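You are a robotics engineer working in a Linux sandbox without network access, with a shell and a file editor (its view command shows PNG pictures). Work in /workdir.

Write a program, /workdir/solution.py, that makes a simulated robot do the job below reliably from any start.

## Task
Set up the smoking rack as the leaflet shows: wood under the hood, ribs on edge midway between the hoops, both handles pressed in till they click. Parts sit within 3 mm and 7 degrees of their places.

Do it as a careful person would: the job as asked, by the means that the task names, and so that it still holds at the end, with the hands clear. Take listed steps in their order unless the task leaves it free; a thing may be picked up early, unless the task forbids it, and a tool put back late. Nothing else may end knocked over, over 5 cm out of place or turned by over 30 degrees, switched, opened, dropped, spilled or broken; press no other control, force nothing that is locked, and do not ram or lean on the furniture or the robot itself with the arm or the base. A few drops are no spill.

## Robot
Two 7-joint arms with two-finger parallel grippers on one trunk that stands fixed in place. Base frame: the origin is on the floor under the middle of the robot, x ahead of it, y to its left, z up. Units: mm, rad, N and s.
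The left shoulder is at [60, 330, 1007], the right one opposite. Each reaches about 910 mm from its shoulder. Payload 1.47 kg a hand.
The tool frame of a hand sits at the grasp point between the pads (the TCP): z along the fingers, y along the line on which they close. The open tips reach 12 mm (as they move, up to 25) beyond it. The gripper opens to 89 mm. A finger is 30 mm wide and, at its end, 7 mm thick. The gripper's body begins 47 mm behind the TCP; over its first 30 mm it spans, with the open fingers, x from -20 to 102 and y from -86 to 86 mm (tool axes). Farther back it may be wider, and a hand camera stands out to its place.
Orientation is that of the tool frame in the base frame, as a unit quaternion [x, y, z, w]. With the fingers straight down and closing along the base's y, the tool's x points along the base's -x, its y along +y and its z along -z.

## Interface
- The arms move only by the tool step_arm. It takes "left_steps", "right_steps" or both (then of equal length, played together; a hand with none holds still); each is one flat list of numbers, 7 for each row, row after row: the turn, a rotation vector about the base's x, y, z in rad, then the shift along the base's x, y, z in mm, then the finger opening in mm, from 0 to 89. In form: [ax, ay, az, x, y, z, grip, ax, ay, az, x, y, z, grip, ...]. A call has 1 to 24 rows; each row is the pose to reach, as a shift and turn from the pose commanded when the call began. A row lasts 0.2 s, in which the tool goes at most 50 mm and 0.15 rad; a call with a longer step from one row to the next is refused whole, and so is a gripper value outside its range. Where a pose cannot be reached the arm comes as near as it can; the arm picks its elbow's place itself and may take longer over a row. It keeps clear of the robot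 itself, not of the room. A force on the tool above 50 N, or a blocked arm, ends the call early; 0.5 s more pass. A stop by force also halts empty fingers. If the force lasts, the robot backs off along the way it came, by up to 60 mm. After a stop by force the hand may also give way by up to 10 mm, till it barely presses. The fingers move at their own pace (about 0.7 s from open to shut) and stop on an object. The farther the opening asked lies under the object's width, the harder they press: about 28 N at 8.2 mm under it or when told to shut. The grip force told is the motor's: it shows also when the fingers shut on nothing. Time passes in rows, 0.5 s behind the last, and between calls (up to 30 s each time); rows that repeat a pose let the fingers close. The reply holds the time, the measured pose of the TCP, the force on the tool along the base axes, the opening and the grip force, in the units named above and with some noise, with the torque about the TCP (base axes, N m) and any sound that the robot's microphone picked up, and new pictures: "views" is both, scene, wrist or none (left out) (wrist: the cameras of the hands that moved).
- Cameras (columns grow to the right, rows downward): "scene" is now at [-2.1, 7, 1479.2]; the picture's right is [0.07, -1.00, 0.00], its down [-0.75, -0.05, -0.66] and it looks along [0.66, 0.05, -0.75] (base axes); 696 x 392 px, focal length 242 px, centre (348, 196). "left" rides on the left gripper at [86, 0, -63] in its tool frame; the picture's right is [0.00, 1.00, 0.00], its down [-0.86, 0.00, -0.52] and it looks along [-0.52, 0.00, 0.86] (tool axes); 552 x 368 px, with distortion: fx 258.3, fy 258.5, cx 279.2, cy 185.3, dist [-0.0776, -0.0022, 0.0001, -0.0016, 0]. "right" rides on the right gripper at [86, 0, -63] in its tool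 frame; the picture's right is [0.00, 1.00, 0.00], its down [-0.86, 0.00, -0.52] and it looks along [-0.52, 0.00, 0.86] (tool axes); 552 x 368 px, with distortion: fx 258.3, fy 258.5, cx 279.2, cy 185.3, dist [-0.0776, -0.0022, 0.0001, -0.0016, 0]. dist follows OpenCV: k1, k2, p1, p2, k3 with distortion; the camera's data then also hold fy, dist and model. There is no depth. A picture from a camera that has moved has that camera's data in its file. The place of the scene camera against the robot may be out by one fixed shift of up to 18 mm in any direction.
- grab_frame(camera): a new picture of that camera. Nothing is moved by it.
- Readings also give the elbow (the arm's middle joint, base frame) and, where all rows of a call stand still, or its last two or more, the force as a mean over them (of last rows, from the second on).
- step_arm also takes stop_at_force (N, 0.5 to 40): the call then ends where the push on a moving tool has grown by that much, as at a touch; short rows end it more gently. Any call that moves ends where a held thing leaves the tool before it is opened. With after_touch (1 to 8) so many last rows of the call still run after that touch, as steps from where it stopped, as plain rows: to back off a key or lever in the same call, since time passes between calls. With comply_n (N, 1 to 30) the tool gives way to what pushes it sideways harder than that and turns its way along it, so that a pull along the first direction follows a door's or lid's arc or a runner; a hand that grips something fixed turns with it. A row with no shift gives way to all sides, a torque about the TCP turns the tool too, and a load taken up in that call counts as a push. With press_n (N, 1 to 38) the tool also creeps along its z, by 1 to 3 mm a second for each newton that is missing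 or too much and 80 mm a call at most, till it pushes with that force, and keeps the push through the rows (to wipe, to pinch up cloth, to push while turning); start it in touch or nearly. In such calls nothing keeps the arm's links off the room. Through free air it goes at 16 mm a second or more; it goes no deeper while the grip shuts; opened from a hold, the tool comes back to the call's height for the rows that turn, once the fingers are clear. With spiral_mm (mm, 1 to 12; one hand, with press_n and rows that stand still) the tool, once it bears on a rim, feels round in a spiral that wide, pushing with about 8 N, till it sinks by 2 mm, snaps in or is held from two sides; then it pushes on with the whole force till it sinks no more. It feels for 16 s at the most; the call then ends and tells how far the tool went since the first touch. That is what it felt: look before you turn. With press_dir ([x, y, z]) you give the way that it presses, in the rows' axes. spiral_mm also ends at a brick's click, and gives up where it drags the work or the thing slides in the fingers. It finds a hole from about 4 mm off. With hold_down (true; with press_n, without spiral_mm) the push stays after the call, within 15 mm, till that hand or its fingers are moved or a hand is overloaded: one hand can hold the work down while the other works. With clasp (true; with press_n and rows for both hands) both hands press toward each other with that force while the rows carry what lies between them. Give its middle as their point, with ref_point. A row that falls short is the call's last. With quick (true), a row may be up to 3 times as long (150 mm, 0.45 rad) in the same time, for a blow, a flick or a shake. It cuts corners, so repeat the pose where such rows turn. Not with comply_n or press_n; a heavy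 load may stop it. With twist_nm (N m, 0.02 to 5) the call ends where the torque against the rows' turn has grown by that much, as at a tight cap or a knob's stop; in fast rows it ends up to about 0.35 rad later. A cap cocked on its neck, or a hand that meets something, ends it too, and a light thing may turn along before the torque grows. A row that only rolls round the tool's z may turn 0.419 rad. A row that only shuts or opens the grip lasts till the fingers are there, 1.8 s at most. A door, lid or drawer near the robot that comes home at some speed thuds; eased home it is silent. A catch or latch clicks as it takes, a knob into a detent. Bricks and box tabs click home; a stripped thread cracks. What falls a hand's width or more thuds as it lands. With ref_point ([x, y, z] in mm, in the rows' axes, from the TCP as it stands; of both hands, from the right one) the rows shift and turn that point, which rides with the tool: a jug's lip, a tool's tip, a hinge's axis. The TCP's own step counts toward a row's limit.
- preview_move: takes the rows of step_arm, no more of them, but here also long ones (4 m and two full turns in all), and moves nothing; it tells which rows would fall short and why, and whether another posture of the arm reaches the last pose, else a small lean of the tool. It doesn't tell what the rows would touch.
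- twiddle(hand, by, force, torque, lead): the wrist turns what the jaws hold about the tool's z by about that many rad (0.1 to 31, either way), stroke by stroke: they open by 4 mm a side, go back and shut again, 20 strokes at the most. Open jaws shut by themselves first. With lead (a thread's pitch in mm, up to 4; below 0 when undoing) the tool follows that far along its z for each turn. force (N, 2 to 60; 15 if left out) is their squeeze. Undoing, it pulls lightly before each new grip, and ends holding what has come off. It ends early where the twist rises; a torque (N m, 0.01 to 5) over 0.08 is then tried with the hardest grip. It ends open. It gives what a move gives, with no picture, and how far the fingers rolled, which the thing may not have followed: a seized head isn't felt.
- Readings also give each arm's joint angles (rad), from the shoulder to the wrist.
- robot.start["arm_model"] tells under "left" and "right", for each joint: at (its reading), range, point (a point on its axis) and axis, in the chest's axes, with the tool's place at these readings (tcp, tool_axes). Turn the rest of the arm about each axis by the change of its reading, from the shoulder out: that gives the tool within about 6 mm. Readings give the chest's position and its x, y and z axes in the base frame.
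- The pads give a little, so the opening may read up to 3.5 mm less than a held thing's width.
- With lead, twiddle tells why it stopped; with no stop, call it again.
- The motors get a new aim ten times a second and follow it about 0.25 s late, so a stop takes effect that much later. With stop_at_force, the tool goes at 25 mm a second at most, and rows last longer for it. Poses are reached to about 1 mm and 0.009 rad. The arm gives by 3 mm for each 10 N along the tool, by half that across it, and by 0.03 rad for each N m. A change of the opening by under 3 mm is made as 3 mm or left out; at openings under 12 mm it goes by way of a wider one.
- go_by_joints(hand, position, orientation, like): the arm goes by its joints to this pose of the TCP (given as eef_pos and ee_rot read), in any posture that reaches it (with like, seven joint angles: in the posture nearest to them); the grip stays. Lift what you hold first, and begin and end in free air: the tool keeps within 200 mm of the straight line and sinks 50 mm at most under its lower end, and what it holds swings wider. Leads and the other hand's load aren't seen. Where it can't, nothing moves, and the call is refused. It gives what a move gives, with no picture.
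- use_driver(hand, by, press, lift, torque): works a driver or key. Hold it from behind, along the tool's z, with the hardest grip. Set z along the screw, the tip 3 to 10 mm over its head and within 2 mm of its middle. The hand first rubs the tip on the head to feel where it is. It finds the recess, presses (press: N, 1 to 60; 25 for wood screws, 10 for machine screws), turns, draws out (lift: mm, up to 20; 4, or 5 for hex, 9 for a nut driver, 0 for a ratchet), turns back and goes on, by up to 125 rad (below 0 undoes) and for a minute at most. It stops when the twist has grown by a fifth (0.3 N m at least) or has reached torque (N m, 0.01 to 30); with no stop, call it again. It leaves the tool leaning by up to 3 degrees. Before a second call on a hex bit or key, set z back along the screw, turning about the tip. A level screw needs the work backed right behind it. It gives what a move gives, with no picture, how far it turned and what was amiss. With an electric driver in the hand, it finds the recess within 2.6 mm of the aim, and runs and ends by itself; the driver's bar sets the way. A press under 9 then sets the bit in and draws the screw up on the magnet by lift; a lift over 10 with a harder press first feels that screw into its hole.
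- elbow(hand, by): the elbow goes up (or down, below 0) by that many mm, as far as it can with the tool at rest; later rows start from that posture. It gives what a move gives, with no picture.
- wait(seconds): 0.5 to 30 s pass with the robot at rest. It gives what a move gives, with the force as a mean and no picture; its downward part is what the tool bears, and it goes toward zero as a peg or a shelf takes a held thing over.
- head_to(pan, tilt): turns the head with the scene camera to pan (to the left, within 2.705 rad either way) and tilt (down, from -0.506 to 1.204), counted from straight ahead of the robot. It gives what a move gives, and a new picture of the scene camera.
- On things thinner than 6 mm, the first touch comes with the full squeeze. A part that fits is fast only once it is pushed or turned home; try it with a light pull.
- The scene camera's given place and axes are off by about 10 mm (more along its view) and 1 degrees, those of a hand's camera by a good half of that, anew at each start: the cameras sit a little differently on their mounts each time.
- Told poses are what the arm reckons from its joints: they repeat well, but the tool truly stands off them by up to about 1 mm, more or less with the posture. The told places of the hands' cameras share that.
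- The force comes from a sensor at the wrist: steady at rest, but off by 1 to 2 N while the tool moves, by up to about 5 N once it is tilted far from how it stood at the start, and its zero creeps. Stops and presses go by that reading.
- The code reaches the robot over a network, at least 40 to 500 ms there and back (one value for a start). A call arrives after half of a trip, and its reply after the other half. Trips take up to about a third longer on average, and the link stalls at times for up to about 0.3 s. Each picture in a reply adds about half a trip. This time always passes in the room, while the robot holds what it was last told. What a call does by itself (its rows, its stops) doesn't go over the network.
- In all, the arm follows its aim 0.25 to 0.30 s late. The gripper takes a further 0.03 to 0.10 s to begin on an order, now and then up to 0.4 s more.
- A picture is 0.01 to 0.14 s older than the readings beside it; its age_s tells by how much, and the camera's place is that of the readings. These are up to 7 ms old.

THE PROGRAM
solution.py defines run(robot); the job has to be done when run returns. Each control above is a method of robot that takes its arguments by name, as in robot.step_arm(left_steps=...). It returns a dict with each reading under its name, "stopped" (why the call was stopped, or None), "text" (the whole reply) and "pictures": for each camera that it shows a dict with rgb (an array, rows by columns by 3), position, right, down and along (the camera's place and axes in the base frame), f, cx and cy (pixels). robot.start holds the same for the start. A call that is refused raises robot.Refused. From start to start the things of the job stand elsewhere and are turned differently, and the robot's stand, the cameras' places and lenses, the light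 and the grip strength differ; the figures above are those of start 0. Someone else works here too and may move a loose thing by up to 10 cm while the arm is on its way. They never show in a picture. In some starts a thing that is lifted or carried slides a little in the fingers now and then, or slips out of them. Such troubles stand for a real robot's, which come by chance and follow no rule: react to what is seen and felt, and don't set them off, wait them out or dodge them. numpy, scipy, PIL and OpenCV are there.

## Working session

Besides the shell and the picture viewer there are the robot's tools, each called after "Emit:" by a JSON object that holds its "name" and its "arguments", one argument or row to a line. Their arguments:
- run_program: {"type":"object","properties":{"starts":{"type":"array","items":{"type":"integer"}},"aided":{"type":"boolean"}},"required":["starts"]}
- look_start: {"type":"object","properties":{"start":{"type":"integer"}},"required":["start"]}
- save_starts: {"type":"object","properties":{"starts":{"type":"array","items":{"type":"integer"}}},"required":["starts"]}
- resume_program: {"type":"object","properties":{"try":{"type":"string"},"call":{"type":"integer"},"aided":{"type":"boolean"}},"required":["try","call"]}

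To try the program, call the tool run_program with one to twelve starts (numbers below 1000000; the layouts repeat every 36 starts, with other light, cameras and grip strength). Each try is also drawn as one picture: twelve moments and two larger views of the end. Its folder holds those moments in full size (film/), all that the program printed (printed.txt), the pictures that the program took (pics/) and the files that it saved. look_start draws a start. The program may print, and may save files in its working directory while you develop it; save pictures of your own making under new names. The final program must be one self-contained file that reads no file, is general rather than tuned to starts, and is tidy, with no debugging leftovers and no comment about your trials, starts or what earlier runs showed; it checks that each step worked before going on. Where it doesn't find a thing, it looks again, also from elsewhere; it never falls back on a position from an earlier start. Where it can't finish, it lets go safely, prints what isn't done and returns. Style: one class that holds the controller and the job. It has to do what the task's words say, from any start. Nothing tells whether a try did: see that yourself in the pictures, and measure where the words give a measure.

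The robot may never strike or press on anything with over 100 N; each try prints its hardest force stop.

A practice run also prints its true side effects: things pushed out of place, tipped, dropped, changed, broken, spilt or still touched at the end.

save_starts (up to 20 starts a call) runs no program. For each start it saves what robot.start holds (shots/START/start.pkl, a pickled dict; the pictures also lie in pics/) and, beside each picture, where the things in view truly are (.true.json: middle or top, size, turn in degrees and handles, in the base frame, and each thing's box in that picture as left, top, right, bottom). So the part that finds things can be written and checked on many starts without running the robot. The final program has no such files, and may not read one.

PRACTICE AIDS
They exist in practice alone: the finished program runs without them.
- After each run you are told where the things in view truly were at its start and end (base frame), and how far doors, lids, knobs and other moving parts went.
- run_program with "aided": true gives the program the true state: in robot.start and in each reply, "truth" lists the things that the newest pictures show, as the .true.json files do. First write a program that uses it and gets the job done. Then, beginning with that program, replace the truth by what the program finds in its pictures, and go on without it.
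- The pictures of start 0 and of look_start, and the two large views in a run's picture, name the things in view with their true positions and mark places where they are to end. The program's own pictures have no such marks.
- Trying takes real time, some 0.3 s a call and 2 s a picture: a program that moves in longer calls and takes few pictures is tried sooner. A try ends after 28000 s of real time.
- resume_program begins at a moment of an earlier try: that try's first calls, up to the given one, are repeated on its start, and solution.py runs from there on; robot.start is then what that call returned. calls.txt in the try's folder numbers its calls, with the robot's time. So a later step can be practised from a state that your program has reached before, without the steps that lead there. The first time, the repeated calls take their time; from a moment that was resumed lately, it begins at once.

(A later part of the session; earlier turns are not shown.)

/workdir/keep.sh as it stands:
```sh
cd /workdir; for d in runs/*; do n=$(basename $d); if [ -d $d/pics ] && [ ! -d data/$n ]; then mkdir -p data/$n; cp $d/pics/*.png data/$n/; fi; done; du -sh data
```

```bash
cd /workdir && sh keep.sh && (python3 endcheck.py '046_start*' > /tmp/e.txt 2>&1 & timeout 540 python3 woodcheck2.py '046_start*' > /tmp/w.txt 2>&1; wait); cat /tmp/e.txt /tmp/w.txt
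```

```text
3.7G	data
data/046_start153
  pan [707.3  52.7] ho103 [ 1.   1.2 -0.8] 0.1 | ri-48 [ 0.9 -0.9  0.3] 0.3 | ri40 [ 0.7 -0.3  0.3] 0.3 | ri-4 [-0.5 -0.3  0.4] 0.1 | ri-92 [-0.6 -1.  -0.1] 0.3 | ha-146 [-0.   0.1 -0.1] 0.2 | ha146 [-0.2  0.   0.3] 0.5
data/046_start154
  pan [681.5 -38.7] ho103 [ 0.4  0.2 -0.7] 0.2 | ri-92 [0.4 0.3 0.6] 0.2 | ri-4 [ 0.4 -0.5  0.6] 0.2 | ri-48 [ 0.2 -0.7  0.4] 0.5 | ri40 [-0.8 -0.1  0.3] 0.2 | ha-146 [0.1 0.  0.3] 0.4 | ha146 [-0.2 -0.2  0. ] 0.3
data/046_start155
  pan [699.2  62.8] ho103 [ 0.   0.2 -1. ] 0.3 | ri-48 [ 1.1 -0.4 -0.1] 0.2 | ri-4 [-0.4 -0.3  0.2] 0.7 | ri40 [-0.8  0.6 -0.2] 0.5 | ri-92 [0.7 0.2 0.1] 0.4 | ha146 [-0.3 -0.1 -0.2] 0.8 | ha-146 [ 0.1  0.  -0.2] 0.2
data/046_start156
  pan [ 684.2 -138.6] ho103 [ 0.5  0.1 -0.4] 0.1 | ri-48 [ 0.8 -0.7  0.1] 0.2 | ri-4 [ 0.8 -0.   0.1] 0.2 | ri40 [-0.4 -0.4 -0.4] 0.5 | ri-92 [-0.  -0.5 -0.1] 0.3 | ha146 [-0.1 -0.  -0.9] 1.3 | ha-146 [ 0.  -0.1 -0.2] 0.1
data/046_start157
  pan [662.1  -0.9] ho103 [-0.1  0.7 -0.8] 0.5 | ri-4 [-0.3 -0.9  0.7] 0.2 | ri40 [-0.3 -1.5  0.4] 0.2 | ri-48 [ 0.5 -0.3  0.5] 0.4 | ri-92 [ 0.8 -0.1  0.2] 0.2 | ha-146 [0.3 0.4 0.3] 0.4 | ha146 [-0.1 -0.   0.1] 0.4
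data/046_start158
  pan [690.9 -28. ] ho103 [ 0.3  0.2 -0.8] 0.1 | ri-92 [-0.5 -0.9 -0. ] 0.1 | ri-4 [ 0.1 -0.4 -0. ] 0.1 | ri-48 [-0.4 -0.2 -0.1] 0.1 | ri40 [ 0.2 -0.5 -0.4] 0.0 | ha146 [-0.2 -0.1 -0.4] 0.7 | ha-146 [0.2 0.1 0.1] 0.5
data/046_start153
   101 [ 0.9 -0.4 -0.6] 0.2 s0.75 v1.2 | - | - | -
   141 [ 0.4 -0.2 -0.8] 0.3 s0.79 v1.3 | [-0.5  0.2 -1.3] 0.4 s0.76 v1.2 | - | -
   185 [ 0.7 -0.4 -0.9] 0.4 s0.73 v1.3 | [-0.5  0.1 -1.3] 0.1 s0.63 v1.3 | [ 0.6 -0.2 -1.3] 0.8 s0.67 v1.2 | -
   228 [ 0.1 -0.2 -0.6] 0.4 s0.60 v0.4 | [-0.6  0.  -1.1] 0.1 s0.60 v1.3 | [-0.2 -0.1 -1. ] 0.9 s0.61 v1.3 | [-1.2 -0.1 -1.4] 0.5 s0.78 v1.2
data/046_start154
   104 [ 1.  -0.4 -2.3] 0.2 s0.78 v1.2 | - | - | -
   172 [ 0.6 -0.  -1. ] 0.4 s0.82 v1.3 | [-0.   0.1 -1.3] 0.2 s0.78 v1.2 | - | -
   217 [ 0.6 -0.1 -0.3] 0.6 s0.69 v1.3 | [-0.   0.2 -0.8] 0.2 s0.62 v1.3 | [ 1.2 -0.2 -1.1] 0.7 s0.59 v1.2 | -
   262 [ 0.3 -0.5 -0.6] 1.1 s0.66 v0.4 | [ 0.   0.2 -1.3] 0.7 s0.60 v1.3 | [ 0.3 -0.2 -1.3] 0.5 s0.63 v1.3 | [ 0.3  0.4 -1.2] 1.2 s0.57 v1.2
data/046_start155
   99 [-0.6 -0.7 -0. ] 0.0 s0.74 v1.3 | - | - | -
   144 [-1.4 -0.4  0.1] 0.3 s0.62 v1.3 | [ 0.3 -0.3 -0.4] 0.6 s0.52 v1.3 | - | -
   192 [-1.3 -0.4 -0. ] 0.5 s0.71 v1.3 | [ 0.  -0.3 -0.6] 0.4 s0.60 v1.3 | [ 0.1  0.8 -1. ] 3.5 s0.62 v1.2 | -
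   235 [-1.8 -0.3 -0.1] 0.6 s0.64 v0.4 | [-0.2 -0.1 -0.7] 0.5 s0.58 v1.3 | [-0.2  0.7 -1.3] 3.4 s0.59 v1.3 | [ 1.   0.3 -1.6] 0.3 s0.66 v1.2
data/046_start156
   112 [-0.2  0.3 -1. ] 0.5 s0.79 v1.2 | - | - | -
   152 [-0.5  0.5 -0.5] 0.8 s0.80 v1.3 | [-0.6 -0.3  0.2] 0.1 s0.64 v1.2 | - | -
   195 [-0.5  0.1  0. ] 0.2 s0.71 v1.3 | [-0.5 -0.8  0.6] 0.0 s0.60 v1.3 | [ 1.  -0.  -0.2] 0.3 s0.70 v1.2 | -
   242 [-0.6  0.2 -1. ] 0.0 s0.71 v0.6 | [ 0.1 -1.  -1.4] 0.1 s0.54 v1.3 | [-0.3  0.1 -0.8] 0.4 s0.61 v1.3 | [-0.8 -0.2 -0.5] 0.1 s0.63 v1.2
data/046_start157
   103 [ 0.8 -0.1 -1.6] 0.3 s0.80 v1.2 | - | - | -
   149 [ 0.2 -0.  -0.8] 0.4 s0.79 v1.3 | [-0.7 -0.3 -0.2] 0.2 s0.66 v1.2 | - | -
   190 [ 0.5 -0.1  0. ] 0.2 s0.65 v1.3 | [-0.8 -0.6 -0.7] 0.7 s0.55 v1.3 | [-1.  -0.2 -0.5] 0.9 s0.58 v1.2 | -
   234 [-0.3 -0.1 -0.5] 0.5 s0.70 v0.6 | [-0.7 -0.8 -1.2] 0.9 s0.56 v1.3 | [-1.  -0.3 -1.1] 0.2 s0.57 v1.3 | [ 1.5 -0.1 -1.5] 0.1 s0.61 v1.2
data/046_start158
   104 [ 1.2  0.5 -1. ] 0.3 s0.73 v1.2 | - | - | -
   154 [ 0.3  0.7 -1.1] 0.3 s0.80 v1.3 | [ 0.6  0.3 -1.1] 0.4 s0.71 v1.2 | - | -
   200 [ 0.7  0.7 -1. ] 0.2 s0.71 v1.3 | [ 0.6  0.4 -0.9] 0.4 s0.62 v1.3 | [-1.4 -0.2  0.3] 0.6 s0.73 v1.2 | -
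   243 [ 0.   0.5 -0.7] 0.3 s0.73 v0.6 | [ 0.7  0.2 -0.9] 0.1 s0.60 v1.3 | [-1.  -0.1 -0.1] 0.2 s0.64 v1.3 | [-1.1 -0.2  0.1] 0.4 s0.68 v1.2
```

View /workdir/runs/046_start154/film.png

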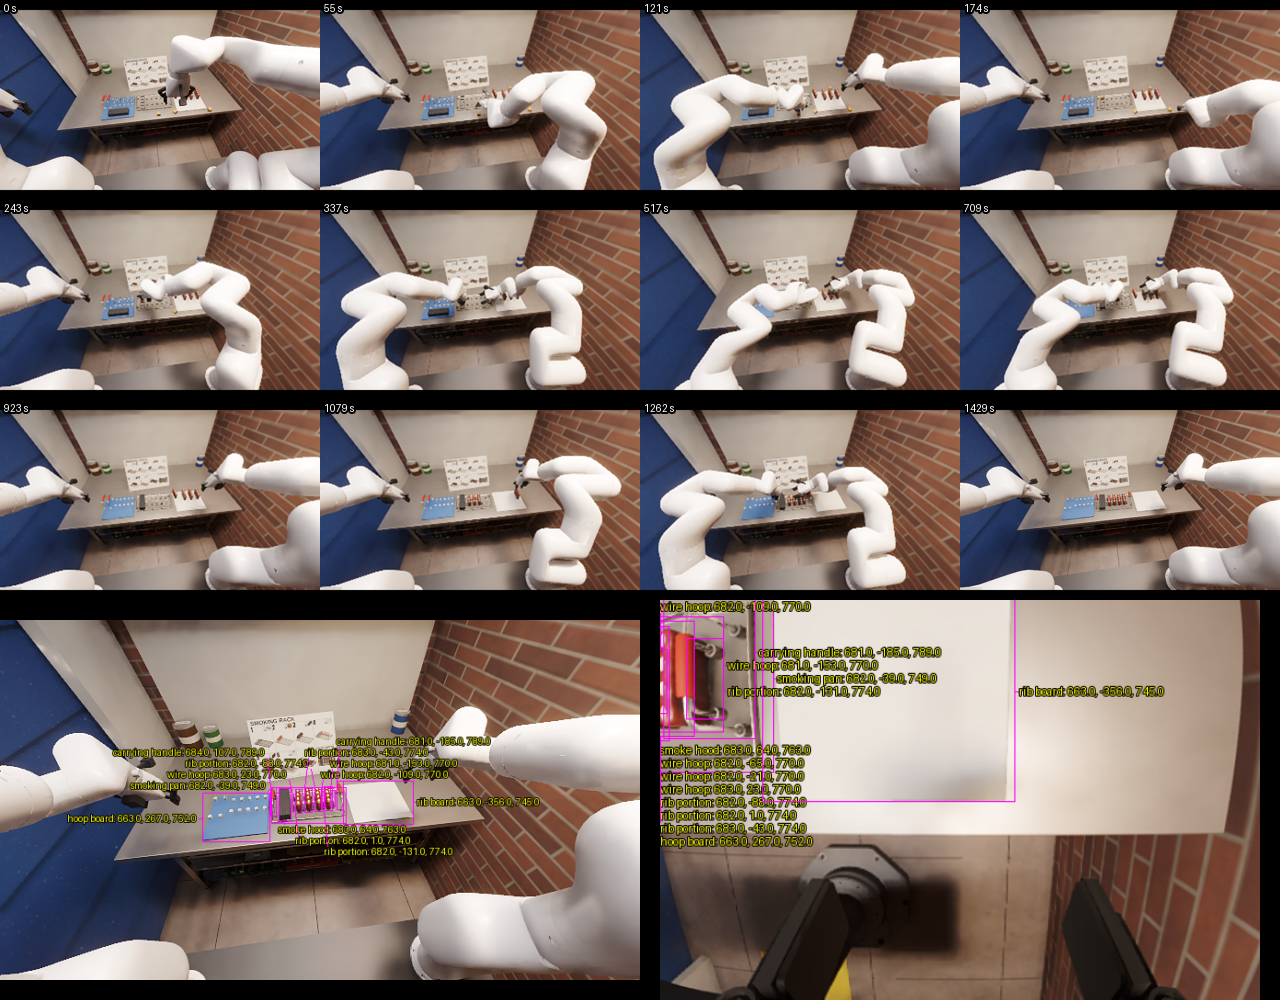

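```bash
cd /workdir && cp solution_final.py solution_v6.py && cp solution.py solution_final.py && cp solution.py solution_fallback.py && md5sum solution*.py
```

```text
09d82d605c01e1f7d3df0e59e679fcbb  solution.py
09d82d605c01e1f7d3df0e59e679fcbb  solution_fallback.py
09d82d605c01e1f7d3df0e59e679fcbb  solution_final.py
b748b800c2269c16e7ae96f17bfaf36b  solution_v6.py
09d82d605c01e1f7d3df0e59e679fcbb  solution_v7.py
```

Emit:
{"name": "run_program", "arguments": {
  "starts": [159,160,161,162,163,164,165,166,167,168]
}}

```text
start 159: the program ran to its end; ended at 1506 s after 932 calls; force stops 0; side effects: none; picture: runs/047_start159/film.png
truly, at the start (base frame, mm): smoking pan middle [624.0, -101.0, 749.0], turned -91.0 degrees; hickory chunk middle [582.0, -301.0, 764.0], turned 0.0 degrees; hickory chunk middle [530.0, -413.0, 760.0], turned -62.0 degrees; hickory chunk middle [812.0, -319.0, 754.0], turned 4.0 degrees; hickory chunk middle [751.0, -573.0, 754.0], turned -10.0 degrees; smoke hood middle [567.0, 216.0, 768.0], turned -3.0 degrees; wire hoop middle [682.0, 106.0, 775.0], turned -93.0 degrees; wire hoop middle [684.0, 142.0, 775.0], turned -93.0 degrees; wire hoop middle [686.0, 178.0, 775.0], turned -93.0 degrees; wire hoop middle [688.0, 214.0, 775.0], turned -93.0 degrees; wire hoop middle [690.0, 250.0, 775.0], turned -93.0 degrees; rib portion middle [703.0, -318.0, 779.0], turned -86.0 degrees; rib portion middle [705.0, -380.0, 779.0], turned -88.0 degrees; rib portion middle [708.0, -442.0, 779.0], turned -90.0 degrees; rib portion middle [678.0, -497.0, 779.0], turned -89.0 degrees; carrying handle middle [692.0, 292.0, 794.0], turned -93.0 degrees
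truly, at the end (base frame, mm): smoking pan middle [619.0, -100.0, 749.0], turned -92.0 degrees; smoke hood middle [622.0, 3.0, 763.0], turned -92.0 degrees; wire hoop middle [615.0, -214.0, 770.0], turned -92.0 degrees; wire hoop middle [618.0, -126.0, 770.0], turned -92.0 degrees; wire hoop middle [617.0, -170.0, 770.0], turned -92.0 degrees; wire hoop middle [620.0, -82.0, 770.0], turned -92.0 degrees; wire hoop middle [621.0, -38.0, 770.0], turned -92.0 degrees; rib portion middle [617.0, -192.0, 774.0], turned -92.0 degrees; rib portion middle [617.0, -148.0, 774.0], turned -91.0 degrees; rib portion middle [620.0, -61.0, 774.0], turned -91.0 degrees; rib portion middle [618.0, -104.0, 774.0], turned -92.0 degrees; carrying handle middle [624.0, 46.0, 789.0], turned -92.0 degrees; carrying handle middle [615.0, -246.0, 789.0], turned -92.0 degrees; rib board middle [667.0, -413.0, 745.0], turned -88.0 degrees; hoop board middle [643.0, 223.0, 752.0], turned -93.0 degrees
chunk: it isn't in its place
The rack is set up.

start 160: the program ran to its end; ended at 1615 s after 943 calls; force stops 0; side effects: none; picture: runs/047_start160/film.png
truly, at the start (base frame, mm): smoking pan middle [704.0, 57.0, 749.0], turned -89.0 degrees; hickory chunk middle [593.0, -236.0, 764.0], turned 135.0 degrees; hickory chunk middle [580.0, -90.0, 754.0], turned 99.0 degrees; hickory chunk middle [563.0, -306.0, 761.0], turned 147.0 degrees; hickory chunk middle [597.0, -373.0, 764.0], turned 120.0 degrees; smoke hood middle [591.0, 354.0, 768.0], turned 3.0 degrees; wire hoop middle [716.0, 255.0, 775.0], turned -87.0 degrees; wire hoop middle [714.0, 291.0, 775.0], turned -87.0 degrees; wire hoop middle [712.0, 327.0, 775.0], turned -87.0 degrees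; wire hoop middle [711.0, 363.0, 775.0], turned -87.0 degrees; wire hoop middle [709.0, 399.0, 775.0], turned -87.0 degrees; rib portion middle [673.0, -156.0, 779.0], turned 90.0 degrees; rib portion middle [779.0, -215.0, 779.0], turned -78.0 degrees; rib portion middle [735.0, -291.0, 779.0], turned -89.0 degrees; rib portion middle [738.0, -353.0, 779.0], turned -91.0 degrees; carrying handle middle [707.0, 441.0, 794.0], turned -87.0 degrees
truly, at the end (base frame, mm): smoking pan middle [694.0, 60.0, 749.0], turned -90.0 degrees; smoke hood middle [693.0, 163.0, 763.0], turned 90.0 degrees; wire hoop middle [695.0, -10.0, 770.0], turned -89.0 degrees; wire hoop middle [694.0, 34.0, 770.0], turned -89.0 degrees; wire hoop middle [694.0, 78.0, 770.0], turned -90.0 degrees; wire hoop middle [695.0, -54.0, 770.0], turned -89.0 degrees; wire hoop middle [694.0, 122.0, 770.0], turned -90.0 degrees; rib portion middle [694.0, 56.0, 774.0], turned 90.0 degrees; rib portion middle [695.0, -33.0, 774.0], turned -90.0 degrees; rib portion middle [695.0, 100.0, 774.0], turned -89.0 degrees; rib portion middle [695.0, 12.0, 774.0], turned -90.0 degrees; carrying handle middle [695.0, -86.0, 789.0], turned -90.0 degrees; carrying handle middle [694.0, 206.0, 789.0], turned -90.0 degrees; hoop board middle [665.0, 367.0, 752.0], turned -87.0 degrees; rib board middle [694.0, -262.0, 745.0], turned -87.0 degrees
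The rack is set up.

start 161: the program ran to its end; ended at 1391 s after 903 calls; force stops 0; side effects: none; picture: runs/047_start161/film.png
truly, at the start (base frame, mm): smoking pan middle [721.0, 20.0, 749.0], turned -88.0 degrees; hickory chunk middle [646.0, -225.0, 764.0], turned -45.0 degrees; hickory chunk middle [586.0, -101.0, 754.0], turned -127.0 degrees; hickory chunk middle [637.0, -353.0, 764.0], turned 29.0 degrees; hickory chunk middle [858.0, -335.0, 754.0], turned 167.0 degrees; smoke hood middle [618.0, 320.0, 768.0], turned 0.0 degrees; wire hoop middle [737.0, 215.0, 775.0], turned -90.0 degrees; wire hoop middle [738.0, 251.0, 775.0], turned -90.0 degrees; wire hoop middle [738.0, 287.0, 775.0], turned -90.0 degrees; wire hoop middle [738.0, 323.0, 775.0], turned -90.0 degrees; wire hoop middle [738.0, 359.0, 775.0], turned -90.0 degrees; rib portion middle [748.0, -204.0, 779.0], turned -90.0 degrees; rib portion middle [746.0, -266.0, 779.0], turned -92.0 degrees; rib portion middle [744.0, -328.0, 779.0], turned -94.0 degrees; rib portion middle [743.0, -390.0, 779.0], turned -96.0 degrees; carrying handle middle [739.0, 401.0, 794.0], turned -90.0 degrees
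truly, at the end (base frame, mm): smoking pan middle [712.0, 22.0, 749.0], turned -88.0 degrees; smoke hood middle [709.0, 125.0, 763.0], turned -88.0 degrees; wire hoop middle [714.0, -4.0, 770.0], turned -88.0 degrees; wire hoop middle [712.0, 40.0, 770.0], turned -88.0 degrees; wire hoop middle [716.0, -92.0, 770.0], turned -88.0 degrees; wire hoop middle [715.0, -48.0, 770.0], turned -88.0 degrees; wire hoop middle [711.0, 84.0, 770.0], turned -88.0 degrees; rib portion middle [710.0, 62.0, 774.0], turned -88.0 degrees; rib portion middle [713.0, 19.0, 774.0], turned -88.0 degrees; rib portion middle [714.0, -26.0, 774.0], turned -88.0 degrees; rib portion middle [715.0, -71.0, 774.0], turned -88.0 degrees; carrying handle middle [708.0, 168.0, 789.0], turned -88.0 degrees; carrying handle middle [718.0, -124.0, 789.0], turned -88.0 degrees; hoop board middle [693.0, 330.0, 752.0], turned -90.0 degrees; rib board middle [705.0, -296.0, 745.0], turned -92.0 degrees
The rack is set up.

start 162: the program ran to its end; ended at 1368 s after 915 calls; force stops 0; side effects: none; picture: runs/047_start162/film.png
truly, at the start (base frame, mm): smoking pan middle [698.0, -5.0, 749.0], turned -93.0 degrees; hickory chunk middle [542.0, -81.0, 754.0], turned -39.0 degrees; hickory chunk middle [505.0, -284.0, 760.0], turned -142.0 degrees; hickory chunk middle [523.0, -452.0, 759.0], turned -17.0 degrees; hickory chunk middle [559.0, -325.0, 764.0], turned -63.0 degrees; smoke hood middle [610.0, 309.0, 768.0], turned -1.0 degrees; wire hoop middle [728.0, 202.0, 775.0], turned -91.0 degrees; wire hoop middle [729.0, 238.0, 775.0], turned -91.0 degrees; wire hoop middle [730.0, 274.0, 775.0], turned -91.0 degrees; wire hoop middle [731.0, 310.0, 775.0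], turned -91.0 degrees; wire hoop middle [732.0, 346.0, 775.0], turned -91.0 degrees; rib portion middle [697.0, -219.0, 779.0], turned -123.0 degrees; rib portion middle [680.0, -282.0, 779.0], turned -94.0 degrees; rib portion middle [675.0, -343.0, 779.0], turned -96.0 degrees; rib portion middle [661.0, -399.0, 779.0], turned 81.0 degrees; carrying handle middle [733.0, 388.0, 794.0], turned -91.0 degrees
truly, at the end (base frame, mm): smoking pan middle [690.0, -2.0, 749.0], turned -93.0 degrees; smoke hood middle [697.0, 103.0, 763.0], turned -93.0 degrees; wire hoop middle [691.0, 16.0, 770.0], turned -93.0 degrees; wire hoop middle [689.0, -28.0, 770.0], turned -93.0 degrees; wire hoop middle [684.0, -116.0, 770.0], turned -93.0 degrees; wire hoop middle [686.0, -72.0, 770.0], turned -93.0 degrees; wire hoop middle [694.0, 60.0, 770.0], turned -93.0 degrees; rib portion middle [684.0, -94.0, 774.0], turned -93.0 degrees; rib portion middle [692.0, 38.0, 774.0], turned -93.0 degrees; rib portion middle [690.0, -7.0, 774.0], turned -93.0 degrees; rib portion middle [687.0, -50.0, 774.0], turned 87.0 degrees; carrying handle middle [682.0, -148.0, 789.0], turned -93.0 degrees; carrying handle middle [699.0, 144.0, 789.0], turned -93.0 degrees; rib board middle [638.0, -309.0, 745.0], turned -94.0 degrees; hoop board middle [686.0, 317.0, 752.0], turned -91.0 degrees
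The rack is set up.

start 163: the program ran to its end; ended at 1403 s after 936 calls; force stops 0; side effects: none; picture: runs/047_start163/film.png
truly, at the start (base frame, mm): smoking pan middle [695.0, 21.0, 749.0], turned -86.0 degrees; hickory chunk middle [557.0, -36.0, 754.0], turned 5.0 degrees; hickory chunk middle [623.0, -283.0, 764.0], turned -29.0 degrees; hickory chunk middle [707.0, -445.0, 759.0], turned 82.0 degrees; hickory chunk middle [651.0, -439.0, 761.0], turned 153.0 degrees; smoke hood middle [576.0, 336.0, 768.0], turned -4.0 degrees; wire hoop middle [688.0, 224.0, 775.0], turned -94.0 degrees; wire hoop middle [691.0, 260.0, 775.0], turned -94.0 degrees; wire hoop middle [694.0, 296.0, 775.0], turned -94.0 degrees; wire hoop middle [696.0, 332.0, 775.0], turned -94.0 degrees; wire hoop middle [699.0, 368.0, 775.0], turned -94.0 degrees; rib portion middle [733.0, -190.0, 779.0], turned -61.0 degrees; rib portion middle [751.0, -258.0, 779.0], turned 103.0 degrees; rib portion middle [731.0, -323.0, 779.0], turned -88.0 degrees; rib portion middle [735.0, -385.0, 779.0], turned -90.0 degrees; carrying handle middle [702.0, 409.0, 794.0], turned -94.0 degrees
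truly, at the end (base frame, mm): smoking pan middle [691.0, 22.0, 749.0], turned -87.0 degrees; smoke hood middle [686.0, 127.0, 763.0], turned -87.0 degrees; wire hoop middle [698.0, -92.0, 770.0], turned -87.0 degrees; wire hoop middle [690.0, 40.0, 770.0], turned -87.0 degrees; wire hoop middle [695.0, -48.0, 770.0], turned -87.0 degrees; wire hoop middle [692.0, -4.0, 770.0], turned -87.0 degrees; wire hoop middle [688.0, 84.0, 770.0], turned -87.0 degrees; rib portion middle [697.0, -71.0, 774.0], turned -87.0 degrees; rib portion middle [693.0, -26.0, 774.0], turned 94.0 degrees; rib portion middle [692.0, 18.0, 774.0], turned -87.0 degrees; rib portion middle [690.0, 63.0, 774.0], turned -86.0 degrees; carrying handle middle [683.0, 168.0, 789.0], turned -87.0 degrees; carrying handle middle [700.0, -124.0, 789.0], turned -87.0 degrees; hoop board middle [651.0, 341.0, 752.0], turned -94.0 degrees; rib board middle [690.0, -295.0, 745.0], turned -86.0 degrees
chunk: it isn't in its place
chunk: it isn't in its place
chunk: it isn't in its place
The rack is set up.

start 164: the program ran to its end; ended at 1703 s after 894 calls; force stops 0; side effects: none; picture: runs/047_start164/film.png
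truly, at the start (base frame, mm): smoking pan middle [683.0, 40.0, 749.0], turned -91.0 degrees; hickory chunk middle [601.0, -175.0, 764.0], turned -9.0 degrees; hickory chunk middle [537.0, -74.0, 754.0], turned 7.0 degrees; hickory chunk middle [604.0, -418.0, 760.0], turned -119.0 degrees; hickory chunk middle [522.0, -393.0, 764.0], turned -72.0 degrees; smoke hood middle [581.0, 347.0, 768.0], turned -4.0 degrees; wire hoop middle [695.0, 236.0, 775.0], turned -94.0 degrees; wire hoop middle [697.0, 272.0, 775.0], turned -94.0 degrees; wire hoop middle [699.0, 308.0, 775.0], turned -94.0 degrees; wire hoop middle [702.0, 344.0, 775.0], turned -94.0 degrees; wire hoop middle [704.0, 380.0, 775.0], turned -94.0 degrees; rib portion middle [684.0, -185.0, 779.0], turned -93.0 degrees; rib portion middle [678.0, -247.0, 779.0], turned -95.0 degrees; rib portion middle [707.0, -315.0, 779.0], turned 60.0 degrees; rib portion middle [729.0, -387.0, 779.0], turned -88.0 degrees; carrying handle middle [707.0, 422.0, 794.0], turned -94.0 degrees
truly, at the end (base frame, mm): smoking pan middle [675.0, 42.0, 749.0], turned -92.0 degrees; smoke hood middle [679.0, 145.0, 763.0], turned -92.0 degrees; wire hoop middle [674.0, 16.0, 770.0], turned -92.0 degrees; wire hoop middle [672.0, -28.0, 770.0], turned -92.0 degrees; wire hoop middle [675.0, 60.0, 770.0], turned -92.0 degrees; wire hoop middle [671.0, -72.0, 770.0], turned -92.0 degrees; wire hoop middle [677.0, 104.0, 770.0], turned -92.0 degrees; rib portion middle [674.0, 37.0, 774.0], turned -92.0 degrees; rib portion middle [671.0, -50.0, 774.0], turned -92.0 degrees; rib portion middle [673.0, -6.0, 774.0], turned 88.0 degrees; rib portion middle [677.0, 82.0, 774.0], turned -92.0 degrees; carrying handle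 middle [681.0, 188.0, 789.0], turned -92.0 degrees; carrying handle middle [669.0, -104.0, 789.0], turned -92.0 degrees; hoop board middle [657.0, 353.0, 752.0], turned -94.0 degrees; rib board middle [636.0, -274.0, 745.0], turned -95.0 degrees
The rack is set up.

start 165: the program ran to its end; ended at 1401 s after 947 calls; force stops 0; side effects: none; picture: runs/047_start165/film.png
truly, at the start (base frame, mm): smoking pan middle [705.0, 50.0, 749.0], turned -86.0 degrees; hickory chunk middle [611.0, -198.0, 764.0], turned 127.0 degrees; hickory chunk middle [534.0, -192.0, 754.0], turned -4.0 degrees; hickory chunk middle [617.0, -294.0, 764.0], turned 3.0 degrees; hickory chunk middle [549.0, -411.0, 754.0], turned -70.0 degrees; smoke hood middle [563.0, 341.0, 768.0], turned 4.0 degrees; wire hoop middle [690.0, 245.0, 775.0], turned -86.0 degrees; wire hoop middle [687.0, 281.0, 775.0], turned -86.0 degrees; wire hoop middle [685.0, 317.0, 775.0], turned -86.0 degrees; wire hoop middle [683.0, 353.0, 775.0], turned -86.0 degrees; wire hoop middle [680.0, 389.0, 775.0], turned -86.0 degrees; rib portion middle [711.0, -177.0, 779.0], turned -84.0 degrees; rib portion middle [715.0, -239.0, 779.0], turned -86.0 degrees; rib portion middle [719.0, -301.0, 779.0], turned -88.0 degrees; rib portion middle [723.0, -363.0, 779.0], turned -90.0 degrees; carrying handle middle [678.0, 431.0, 794.0], turned -86.0 degrees
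truly, at the end (base frame, mm): smoking pan middle [698.0, 51.0, 749.0], turned -86.0 degrees; smoke hood middle [692.0, 154.0, 763.0], turned 94.0 degrees; wire hoop middle [700.0, 25.0, 770.0], turned -86.0 degrees; wire hoop middle [705.0, -63.0, 770.0], turned -86.0 degrees; wire hoop middle [696.0, 69.0, 770.0], turned -86.0 degrees; wire hoop middle [702.0, -19.0, 770.0], turned -86.0 degrees; wire hoop middle [694.0, 113.0, 770.0], turned -87.0 degrees; rib portion middle [703.0, -41.0, 774.0], turned -87.0 degrees; rib portion middle [701.0, 3.0, 774.0], turned -86.0 degrees; rib portion middle [698.0, 47.0, 774.0], turned -86.0 degrees; rib portion middle [695.0, 90.0, 774.0], turned -86.0 degrees; carrying handle middle [708.0, -95.0, 789.0], turned -86.0 degrees; carrying handle middle [689.0, 197.0, 789.0], turned -86.0 degrees; hoop board middle [637.0, 356.0, 752.0], turned -87.0 degrees; rib board middle [677.0, -273.0, 745.0], turned -86.0 degrees
chunk: it isn't where it was seen
The rack is set up.

start 166: the program ran to its end; ended at 1654 s after 909 calls; force stops 0; side effects: none; picture: runs/047_start166/film.png
truly, at the start (base frame, mm): smoking pan middle [700.0, -25.0, 749.0], turned -96.0 degrees; hickory chunk middle [528.0, -179.0, 759.0], turned 40.0 degrees; hickory chunk middle [501.0, -232.0, 754.0], turned 114.0 degrees; hickory chunk middle [493.0, -343.0, 754.0], turned -44.0 degrees; hickory chunk middle [584.0, -440.0, 764.0], turned -50.0 degrees; smoke hood middle [648.0, 288.0, 768.0], turned -6.0 degrees; wire hoop middle [757.0, 172.0, 775.0], turned -96.0 degrees; wire hoop middle [761.0, 208.0, 775.0], turned -96.0 degrees; wire hoop middle [765.0, 243.0, 775.0], turned -96.0 degrees; wire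 hoop middle [768.0, 279.0, 775.0], turned -96.0 degrees; wire hoop middle [772.0, 315.0, 775.0], turned -96.0 degrees; rib portion middle [729.0, -232.0, 779.0], turned 76.0 degrees; rib portion middle [661.0, -298.0, 779.0], turned 95.0 degrees; rib portion middle [681.0, -370.0, 779.0], turned -98.0 degrees; rib portion middle [675.0, -432.0, 779.0], turned -100.0 degrees; carrying handle middle [777.0, 357.0, 794.0], turned -96.0 degrees
truly, at the end (base frame, mm): smoking pan middle [693.0, -22.0, 749.0], turned -96.0 degrees; smoke hood middle [704.0, 81.0, 763.0], turned -97.0 degrees; wire hoop middle [691.0, -48.0, 770.0], turned -96.0 degrees; wire hoop middle [686.0, -92.0, 770.0], turned -97.0 degrees; wire hoop middle [695.0, -4.0, 770.0], turned -96.0 degrees; wire hoop middle [681.0, -136.0, 770.0], turned -96.0 degrees; wire hoop middle [700.0, 40.0, 770.0], turned -96.0 degrees; rib portion middle [683.0, -114.0, 774.0], turned 84.0 degrees; rib portion middle [699.0, 17.0, 774.0], turned 84.0 degrees; rib portion middle [693.0, -26.0, 774.0], turned -96.0 degrees; rib portion middle [688.0, -70.0, 774.0], turned -97.0 degrees; carrying handle middle [710.0, 123.0, 789.0], turned -96.0 degrees; carrying handle middle [677.0, -167.0, 789.0], turned -96.0 degrees; rib board middle [644.0, -336.0, 745.0], turned -96.0 degrees; hoop board middle [724.0, 290.0, 752.0], turned -96.0 degrees
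The rack is set up.

start 167: the program ran to its end; ended at 1498 s after 1001 calls; force stops 0; side effects: none; picture: runs/047_start167/film.png
truly, at the start (base frame, mm): smoking pan middle [704.0, -104.0, 749.0], turned -88.0 degrees; hickory chunk middle [620.0, -390.0, 764.0], turned 169.0 degrees; hickory chunk middle [539.0, -389.0, 760.0], turned 60.0 degrees; hickory chunk middle [811.0, -323.0, 760.0], turned -157.0 degrees; hickory chunk middle [527.0, -497.0, 754.0], turned 139.0 degrees; smoke hood middle [578.0, 202.0, 768.0], turned 1.0 degrees; wire hoop middle [701.0, 101.0, 775.0], turned -89.0 degrees; wire hoop middle [700.0, 137.0, 775.0], turned -89.0 degrees; wire hoop middle [699.0, 173.0, 775.0], turned -89.0 degrees; wire hoop middle [699.0, 209.0, 775.0], turned -89.0 degrees; wire hoop middle [698.0, 245.0, 775.0], turned -89.0 degrees; rib portion middle [715.0, -319.0, 779.0], turned -87.0 degrees; rib portion middle [716.0, -381.0, 779.0], turned -89.0 degrees; rib portion middle [650.0, -446.0, 779.0], turned 91.0 degrees; rib portion middle [720.0, -505.0, 779.0], turned -93.0 degrees; carrying handle middle [697.0, 287.0, 794.0], turned -89.0 degrees
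truly, at the end (base frame, mm): smoking pan middle [700.0, -105.0, 749.0], turned -89.0 degrees; smoke hood middle [698.0, -2.0, 763.0], turned 91.0 degrees; wire hoop middle [703.0, -219.0, 770.0], turned -89.0 degrees; wire hoop middle [702.0, -175.0, 770.0], turned -89.0 degrees; wire hoop middle [701.0, -131.0, 770.0], turned -89.0 degrees; wire hoop middle [700.0, -87.0, 770.0], turned -89.0 degrees; wire hoop middle [699.0, -42.0, 770.0], turned -89.0 degrees; rib portion middle [702.0, -197.0, 774.0], turned -89.0 degrees; rib portion middle [701.0, -109.0, 774.0], turned -89.0 degrees; rib portion middle [700.0, -64.0, 774.0], turned 91.0 degrees; rib portion middle [701.0, -153.0, 774.0], turned -89.0 degrees; carrying handle middle [697.0, 41.0, 789.0], turned -89.0 degrees; carrying handle middle [704.0, -251.0, 789.0], turned -89.0 degrees; rib board middle [677.0, -413.0, 745.0], turned -89.0 degrees; hoop board middle [653.0, 214.0, 752.0], turned -89.0 degrees
rib: it isn't in its place
The rack is set up.

start 168: the program ran to its end; ended at 1454 s after 965 calls; force stops 0; side effects: none; picture: runs/047_start168/film.png
truly, at the start (base frame, mm): smoking pan middle [707.0, -29.0, 749.0], turned -84.0 degrees; hickory chunk middle [584.0, -120.0, 754.0], turned -155.0 degrees; hickory chunk middle [562.0, -326.0, 754.0], turned -34.0 degrees; hickory chunk middle [579.0, -472.0, 760.0], turned 61.0 degrees; hickory chunk middle [850.0, -425.0, 760.0], turned -45.0 degrees; smoke hood middle [581.0, 276.0, 768.0], turned 0.0 degrees; wire hoop middle [702.0, 172.0, 775.0], turned -90.0 degrees; wire hoop middle [701.0, 208.0, 775.0], turned -90.0 degrees; wire hoop middle [701.0, 244.0, 775.0], turned -90.0 degrees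; wire hoop middle [701.0, 280.0, 775.0], turned -90.0 degrees; wire hoop middle [701.0, 316.0, 775.0], turned -90.0 degrees; rib portion middle [738.0, -249.0, 779.0], turned -83.0 degrees; rib portion middle [733.0, -294.0, 779.0], turned -81.0 degrees; rib portion middle [767.0, -357.0, 779.0], turned 104.0 degrees; rib portion middle [751.0, -445.0, 779.0], turned 139.0 degrees; carrying handle middle [701.0, 358.0, 794.0], turned -90.0 degrees
truly, at the end (base frame, mm): smoking pan middle [702.0, -29.0, 749.0], turned -85.0 degrees; smoke hood middle [693.0, 74.0, 763.0], turned 95.0 degrees; wire hoop middle [712.0, -142.0, 770.0], turned -84.0 degrees; wire hoop middle [704.0, -55.0, 770.0], turned -85.0 degrees; wire hoop middle [700.0, -11.0, 770.0], turned -85.0 degrees; wire hoop middle [708.0, -98.0, 770.0], turned -85.0 degrees; wire hoop middle [696.0, 33.0, 770.0], turned -84.0 degrees; rib portion middle [710.0, -121.0, 774.0], turned -84.0 degrees; rib portion middle [706.0, -77.0, 774.0], turned -85.0 degrees; rib portion middle [700.0, 11.0, 774.0], turned 95.0 degrees; rib portion middle [703.0, -33.0, 774.0], turned 95.0 degrees; carrying handle middle [689.0, 117.0, 789.0], turned -85.0 degrees; carrying handle middle [715.0, -174.0, 789.0], turned -85.0 degrees; hoop board middle [656.0, 286.0, 752.0], turned -90.0 degrees; rib board middle [706.0, -345.0, 745.0], turned -85.0 degrees
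hood: it slipped out
The rack is set up.
```

```bash
cd /workdir && sh keep.sh && (timeout 560 python3 endcheck.py '047_start*' > /tmp/e.txt 2>&1 & timeout 560 python3 woodcheck2.py '047_start*' > /tmp/w.txt 2>&1; wait); cat /tmp/e.txt /tmp/w.txt
```

```text
4.2G	data
data/047_start159
  pan [ 618.8 -100.1] ho103 [ 0.4  0.  -0.8] 0.2 | ri-4 [-0.7 -0.4  0.8] 0.1 | ri40 [-0.5 -0.3  0.7] 0.5 | ri-48 [-0.2 -0.1  0.4] 0.5 | ri-92 [1.1 0.1 0.4] 0.1 | ha-146 [0.  0.1 0. ] 0.5 | ha146 [-0.3 -0.   0. ] 0.5
data/047_start160
  pan [694.3  58.8] ho103 [-0.4  0.3 -0.8] 0.2 | ri-92 [ 1.2 -0.5 -0.5] 0.6 | ri40 [0.5 0.1 0.2] 0.3 | ri-48 [ 0.4 -0.3 -0.2] 0.2 | ri-4 [-0.1 -0.   0.3] 0.2 | ha-146 [ 0.4 -0.1 -0.5] 0.7 | ha146 [-0.3 -0.  -0.1] 0.6
data/047_start161
  pan [712.4  22. ] ho103 [-0.   0.4 -0.8] 0.4 | ri-92 [-0.6 -0.6 -0.1] 0.2 | ri-48 [-0.  -0.2  0. ] 0.3 | ri-4 [0.6 0.7 0.2] 0.6 | ri40 [-1.   0.3  0.5] 0.2 | ha-146 [-0.1 -0.1 -0.4] 0.2 | ha146 [-0.3  0.1  0.4] 0.7
data/047_start162
  pan [688.3  -1.6] ho103 [ 1.   1.8 -1. ] 0.2 | ri-48 [-0.1  0.4  0.6] 0.1 | ri-4 [ 0.2 -0.8  0.8] 0.3 | ri40 [-0.3 -0.   0.2] 0.1 | ri-92 [-0.7  0.2  0.6] 0.3 | ha-146 [-0.1 -0.4  0.1] 0.9 | ha146 [-0.2 -0.2 -0.2] 0.6
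data/047_start163
  pan [691.1  22.4] ho103 [ 0.8  2.1 -0.8] 0.1 | ri-4 [ 0.5  0.3 -0.5] 0.1 | ri40 [ 1.1  0.9 -0.6] 0.4 | ri-48 [-0.4 -0.  -0.1] 0.4 | ri-92 [ 0.4 -0.8  0.1] 0.1 | ha146 [ 0.1 -0.   0.4] 0.6 | ha-146 [0.4 0.2 0.3] 0.4
data/047_start164
  pan [674.8  41.1] ho103 [ 1.   0.5 -0.5] 0.4 | ri40 [ 1.1 -0.2  0.5] 0.6 | ri-92 [-0.4 -0.3 -0.3] 0.5 | ri-48 [ 0.5 -0.2 -0.2] 0.5 | ri-4 [-0.6 -0.8 -0.2] 0.1 | ha146 [-0.4  0.   0.1] 0.7 | ha-146 [ 0.2  0.3 -0.2] 0.5
data/047_start165
  pan [697.3  51. ] ho103 [ 0.9  0.1 -0.8] 0.2 | ri-48 [ 0.1 -0.7 -0.4] 0.2 | ri40 [-0.5 -0.7  0.4] 0.2 | ri-4 [ 0.  -0.1  0.2] 0.3 | ri-92 [-0.4 -0.8  0.3] 0.3 | ha-146 [ 0.2 -0.1 -0.6] 0.1 | ha146 [-0.2 -0.1  0. ] 0.9
data/047_start166
  pan [692.4 -22.7] ho103 [-0.6  0.6 -0.8] 0.2 | ri-92 [ 0.2 -0.   0. ] 0.2 | ri-48 [ 0.2 -0.3  0. ] 0.1 | ri40 [ 0.7 -0.4  0.2] 0.1 | ri-4 [-0.2 -0.5 -0.1] 0.1 | ha-146 [ 0.  -0.   0.1] 0.4 | ha146 [-0.1  0.  -0.2] 0.7
data/047_start167
  pan [ 700.1 -104. ] ho103 [-0.1  0.2 -0.6] 0.3 | ri40 [ 0.5  0.  -0.1] 0.2 | ri-4 [ 0.1 -0.2  0.2] 0.2 | ri-48 [-0.1 -0.5 -0. ] 0.3 | ri-92 [ 0.1 -0.3 -0.1] 0.2 | ha-146 [-0.2 -0.1 -0.1] 0.3 | ha146 [-0.2 -0.1 -0. ] 0.8
data/047_start168
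  pan [702.  -28.9] ho103 [ 0.5  0.4 -0.7] 0.3 | ri-4 [ 1.  -0.2  0. ] 0.1 | ri40 [ 1.3 -0.7  0.5] 0.2 | ri-48 [-0.4 -0.1  0.5] 0.1 | ri-92 [-0.1 -0.6 -0.4] 0.4 | ha-146 [-0.1 -0.1 -0. ] 0.5 | ha146 [-0.1  0.1 -0.2] 0.7
data/047_start159
   104 [ 0.3 -0.4 -0.3] 0.1 s0.75 v1.3 | - | - | -
   146 [-0.1 -0.2 -1.1] 0.3 s0.72 v1.3 | [ 0.1 -0.6 -0.4] 0.3 s0.61 v1.3 | - | -
   190 [ 0.3 -0.4 -0.3] 1.0 s0.65 v1.3 | [-0.7 -0.9 -0.6] 0.7 s0.59 v1.3 | [-1.6 -0.8 -0.8] 0.0 s0.61 v1.2 | -
   197 [-0.2 -0.5 -0.6] 0.4 s0.74 v1.0 | [-0.4 -1.  -1.2] 0.1 s0.56 v1.3 | [-1.3 -0.7 -1.4] 0.1 s0.67 v1.2 | -
   241 [-1.1  0.   0.1] 1.1 s0.55 v0.4 | [-0.7 -1.2 -1.1] 0.3 s0.56 v1.3 | [-1.4 -0.9 -1.4] 0.0 s0.52 v1.3 | [ 1.1  0.6 -1.4] 0.6 s0.60 v1.3
data/047_start160
   103 [-0.3 -0.5 -1.1] 0.5 s0.79 v1.3 | - | - | -
   147 [-0.6 -0.4 -1.2] 0.3 s0.82 v1.3 | [-1.1 -0.  -1.5] 0.2 s0.69 v1.2 | - | -
   195 [-0.4 -0.5 -0.9] 0.6 s0.68 v1.3 | [-1.1 -0.1 -0.6] 0.3 s0.68 v1.3 | [-1.4  0.1 -0.9] 0.4 s0.74 v1.2 | -
   240 [ 0.2 -0.7  0. ] 2.0 s0.44 v0.1 | [-1.3  0.1 -1.1] 0.7 s0.63 v1.3 | [-1.2  0.3 -1.1] 1.2 s0.60 v1.3 | [ 1.  -0.7 -1. ] 0.4 s0.60 v1.3
data/047_start161
   104 [ 0.6  0.4 -0.5] 0.5 s0.77 v1.2 | - | - | -
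   147 [ 0.2  0.5 -0.9] 0.1 s0.72 v1.3 | [ 0.6 -0.  -0.7] 0.2 s0.70 v1.2 | - | -
   194 [ 0.4  0.3 -0.6] 0.4 s0.72 v1.3 | [-0.2 -0.  -0.8] 0.3 s0.62 v1.3 | [ 0.6 -0.1 -1.1] 0.2 s0.73 v1.2 | -
   240 [-0.5  0.2 -0.3] 0.2 s0.62 v0.4 | [-0.5 -0.1 -0.5] 0.3 s0.60 v1.3 | [-0.3 -0.1 -0.7] 0.1 s0.64 v1.3 | [-1.1 -0.2 -1.5] 0.2 s0.77 v1.2
data/047_start162
   104 [ 0.5  0.8 -0.5] 0.1 s0.76 v1.2 | - | - | -
   147 [-0.   0.7 -0.6] 0.4 s0.77 v1.3 | [ 0.3  0.6 -1. ] 1.1 s0.75 v1.2 | - | -
   190 [ 0.3  0.8 -0.3] 0.5 s0.64 v1.3 | [ 0.2  0.7 -1.2] 0.8 s0.59 v1.3 | [-1.4  0.4 -1.1] 0.2 s0.77 v1.2 | -
   234 [-0.4  0.7 -0.8] 0.5 s0.73 v0.7 | [ 0.1  0.5 -1.3] 0.8 s0.55 v1.3 | [-0.9  0.2 -1.4] 0.6 s0.54 v1.3 | [ 1.3  0.4 -1.5] 0.0 s0.66 v1.2
data/047_start163
   99 [ 1.5 -1.4 -3.3] 0.1 s0.69 v1.2 | - | - | -
   107 [ 0.8  0.1 -0.2] 0.6 s0.78 v1.2 | - | - | -
   151 [-0.1  0.2 -1.1] 0.1 s0.79 v1.3 | [ 1.2  0.2 -1. ] 0.1 s0.70 v1.2 | - | -
   195 [ 0.4  0.1 -0.6] 0.1 s0.66 v1.3 | [-0.2  0.4 -0.7] 0.1 s0.61 v1.3 | [ 1.2  0.6 -1.3] 0.2 s0.78 v1.2 | -
   238 [-1.1  1.  -0. ] 0.2 s0.52 v0.5 | [ 0.1  0.4 -1.6] 0.2 s0.52 v1.3 | [ 0.4  0.5 -1.9] 0.5 s0.57 v1.3 | [ 1.8 -0.2 -1.6] 0.0 s0.64 v1.2
   244 [-0.3  0.  -0.7] 0.6 s0.68 v0.5 | [-0.3  0.1 -0.8] 0.5 s0.59 v1.3 | [ 0.3  0.5 -1.4] 0.3 s0.56 v1.3 | [ 1.8 -0.5 -1.4] 0.6 s0.67 v1.2
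   274 [-0.4 -0.  -0.6] 0.4 s0.59 v0.5 | [-0.4  0.2 -0.7] 0.2 s0.57 v1.3 | [ 0.3  0.4 -1. ] 0.3 s0.63 v1.3 | [-1.6 -0.8 -0.9] 0.1 s0.78 v1.2
   281 [-0.2  0.2 -0.8] 0.2 s0.65 v0.5 | [ 0.   0.3 -1.5] 0.3 s0.59 v1.3 | [ 0.7  0.4 -1.7] 0.6 s0.60 v1.3 | [-2.7 -0.8 -1.7] 0.2 s0.82 v1.2
data/047_start164
   102 [-0.1 -0.   0.1] 0.3 s0.78 v1.3 | - | - | -
   144 [-0.8 -0.3  0.1] 0.1 s0.69 v1.3 | [-0.5  0.4 -0.3] 0.0 s0.67 v1.3 | - | -
   190 [-0.2 -0.5 -0.3] 0.4 s0.73 v1.3 | [-0.8  0.4 -0.7] 0.1 s0.65 v1.3 | [ 0.3 -0.4 -0.8] 0.7 s0.64 v1.2 | -
   236 [-0.6 -0.4 -0.6] 0.4 s0.68 v0.5 | [-0.7  0.5 -0.9] 0.3 s0.58 v1.3 | [-0.5 -0.5 -1.1] 0.3 s0.65 v1.3 | [-0.6 -0.2 -1.5] 0.5 s0.63 v1.2
data/047_start165
   101 [-0.6 -0.3 -1. ] 0.1 s0.73 v1.2 | - | - | -
   158 [-0.7 -0.1 -0.9] 0.4 s0.81 v1.3 | [-0.2  0.2 -1.5] 0.1 s0.70 v1.2 | - | -
   206 [-0.5  0.  -0.3] 0.7 s0.69 v1.3 | [-0.4  0.4 -0.6] 0.0 s0.62 v1.3 | [ 0.9 -0.5 -0.5] 0.9 s0.64 v1.2 | -
   252 [-0.9 -0.2 -0.7] 0.1 s0.65 v0.6 | [-0.1  0.3 -1.3] 0.5 s0.57 v1.3 | [-0.2 -0.4 -0.5] 0.8 s0.59 v1.3 | [-1.  -0.2 -1.5] 0.2 s0.74 v1.2
data/047_start166
   101 [ 0.7 -0.1 -1. ] 0.2 s0.79 v1.2 | - | - | -
   144 [ 0.2 -0.2 -1. ] 0.2 s0.83 v1.3 | [ 0.1 -0.1 -0.7] 0.0 s0.73 v1.2 | - | -
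   196 [ 0.5 -0.1 -0.6] 1.0 s0.70 v1.3 | [-0.   0.1 -0.8] 0.2 s0.62 v1.3 | [-0.9  0.3 -0.9] 0.4 s0.75 v1.2 | -
   239 [ 0.  -0.3 -0.7] 0.3 s0.65 v0.5 | [ 0.1 -0.1 -0.8] 0.1 s0.60 v1.3 | [-0.8  0.  -0.8] 0.0 s0.65 v1.3 | [ 1.  -0.3 -0.9] 0.1 s0.69 v1.2
data/047_start167
   105 [ 0.7 -0.2 -1.4] 0.0 s0.80 v1.2 | - | - | -
   148 [-0.3 -0.1 -0.9] 0.1 s0.84 v1.3 | [ 0.7 -0.1 -0.9] 0.1 s0.63 v1.2 | - | -
   192 [ 0.  -0.2 -0.5] 0.3 s0.69 v1.3 | [ 0.3  0.1 -1. ] 0.5 s0.65 v1.3 | [ 0.6 -0.5 -0.5] 0.4 s0.69 v1.2 | -
   237 [ 0.6 -0.1 -0. ] 1.6 s0.37 v0.1 | [ 0.5  0.  -0.8] 0.3 s0.55 v1.3 | [ 0.2 -0.7 -0.8] 0.1 s0.58 v1.3 | [-1.1 -0.1 -1. ] 0.2 s0.73 v1.2
data/047_start168
   103 [ 0.4 -0.  -1.8] 0.6 s0.73 v1.2 | - | - | -
   147 [-0.3  0.  -0.8] 0.7 s0.80 v1.3 | [ 1.   0.1 -1. ] 0.1 s0.62 v1.2 | - | -
   190 [-0.2  0.  -0.4] 0.1 s0.70 v1.3 | [-0.8  0.2 -0.3] 0.7 s0.59 v1.3 | [ 0.6 -0.2 -0.8] 0.3 s0.59 v1.2 | -
   233 [-0.7  0.2 -0.4] 0.2 s0.59 v0.4 | [-0.6  0.  -0.6] 0.2 s0.57 v1.3 | [ 0.6 -0.2 -1. ] 0.2 s0.61 v1.3 | [ 0.8 -0.7 -0.6] 0.5 s0.62 v1.2
```

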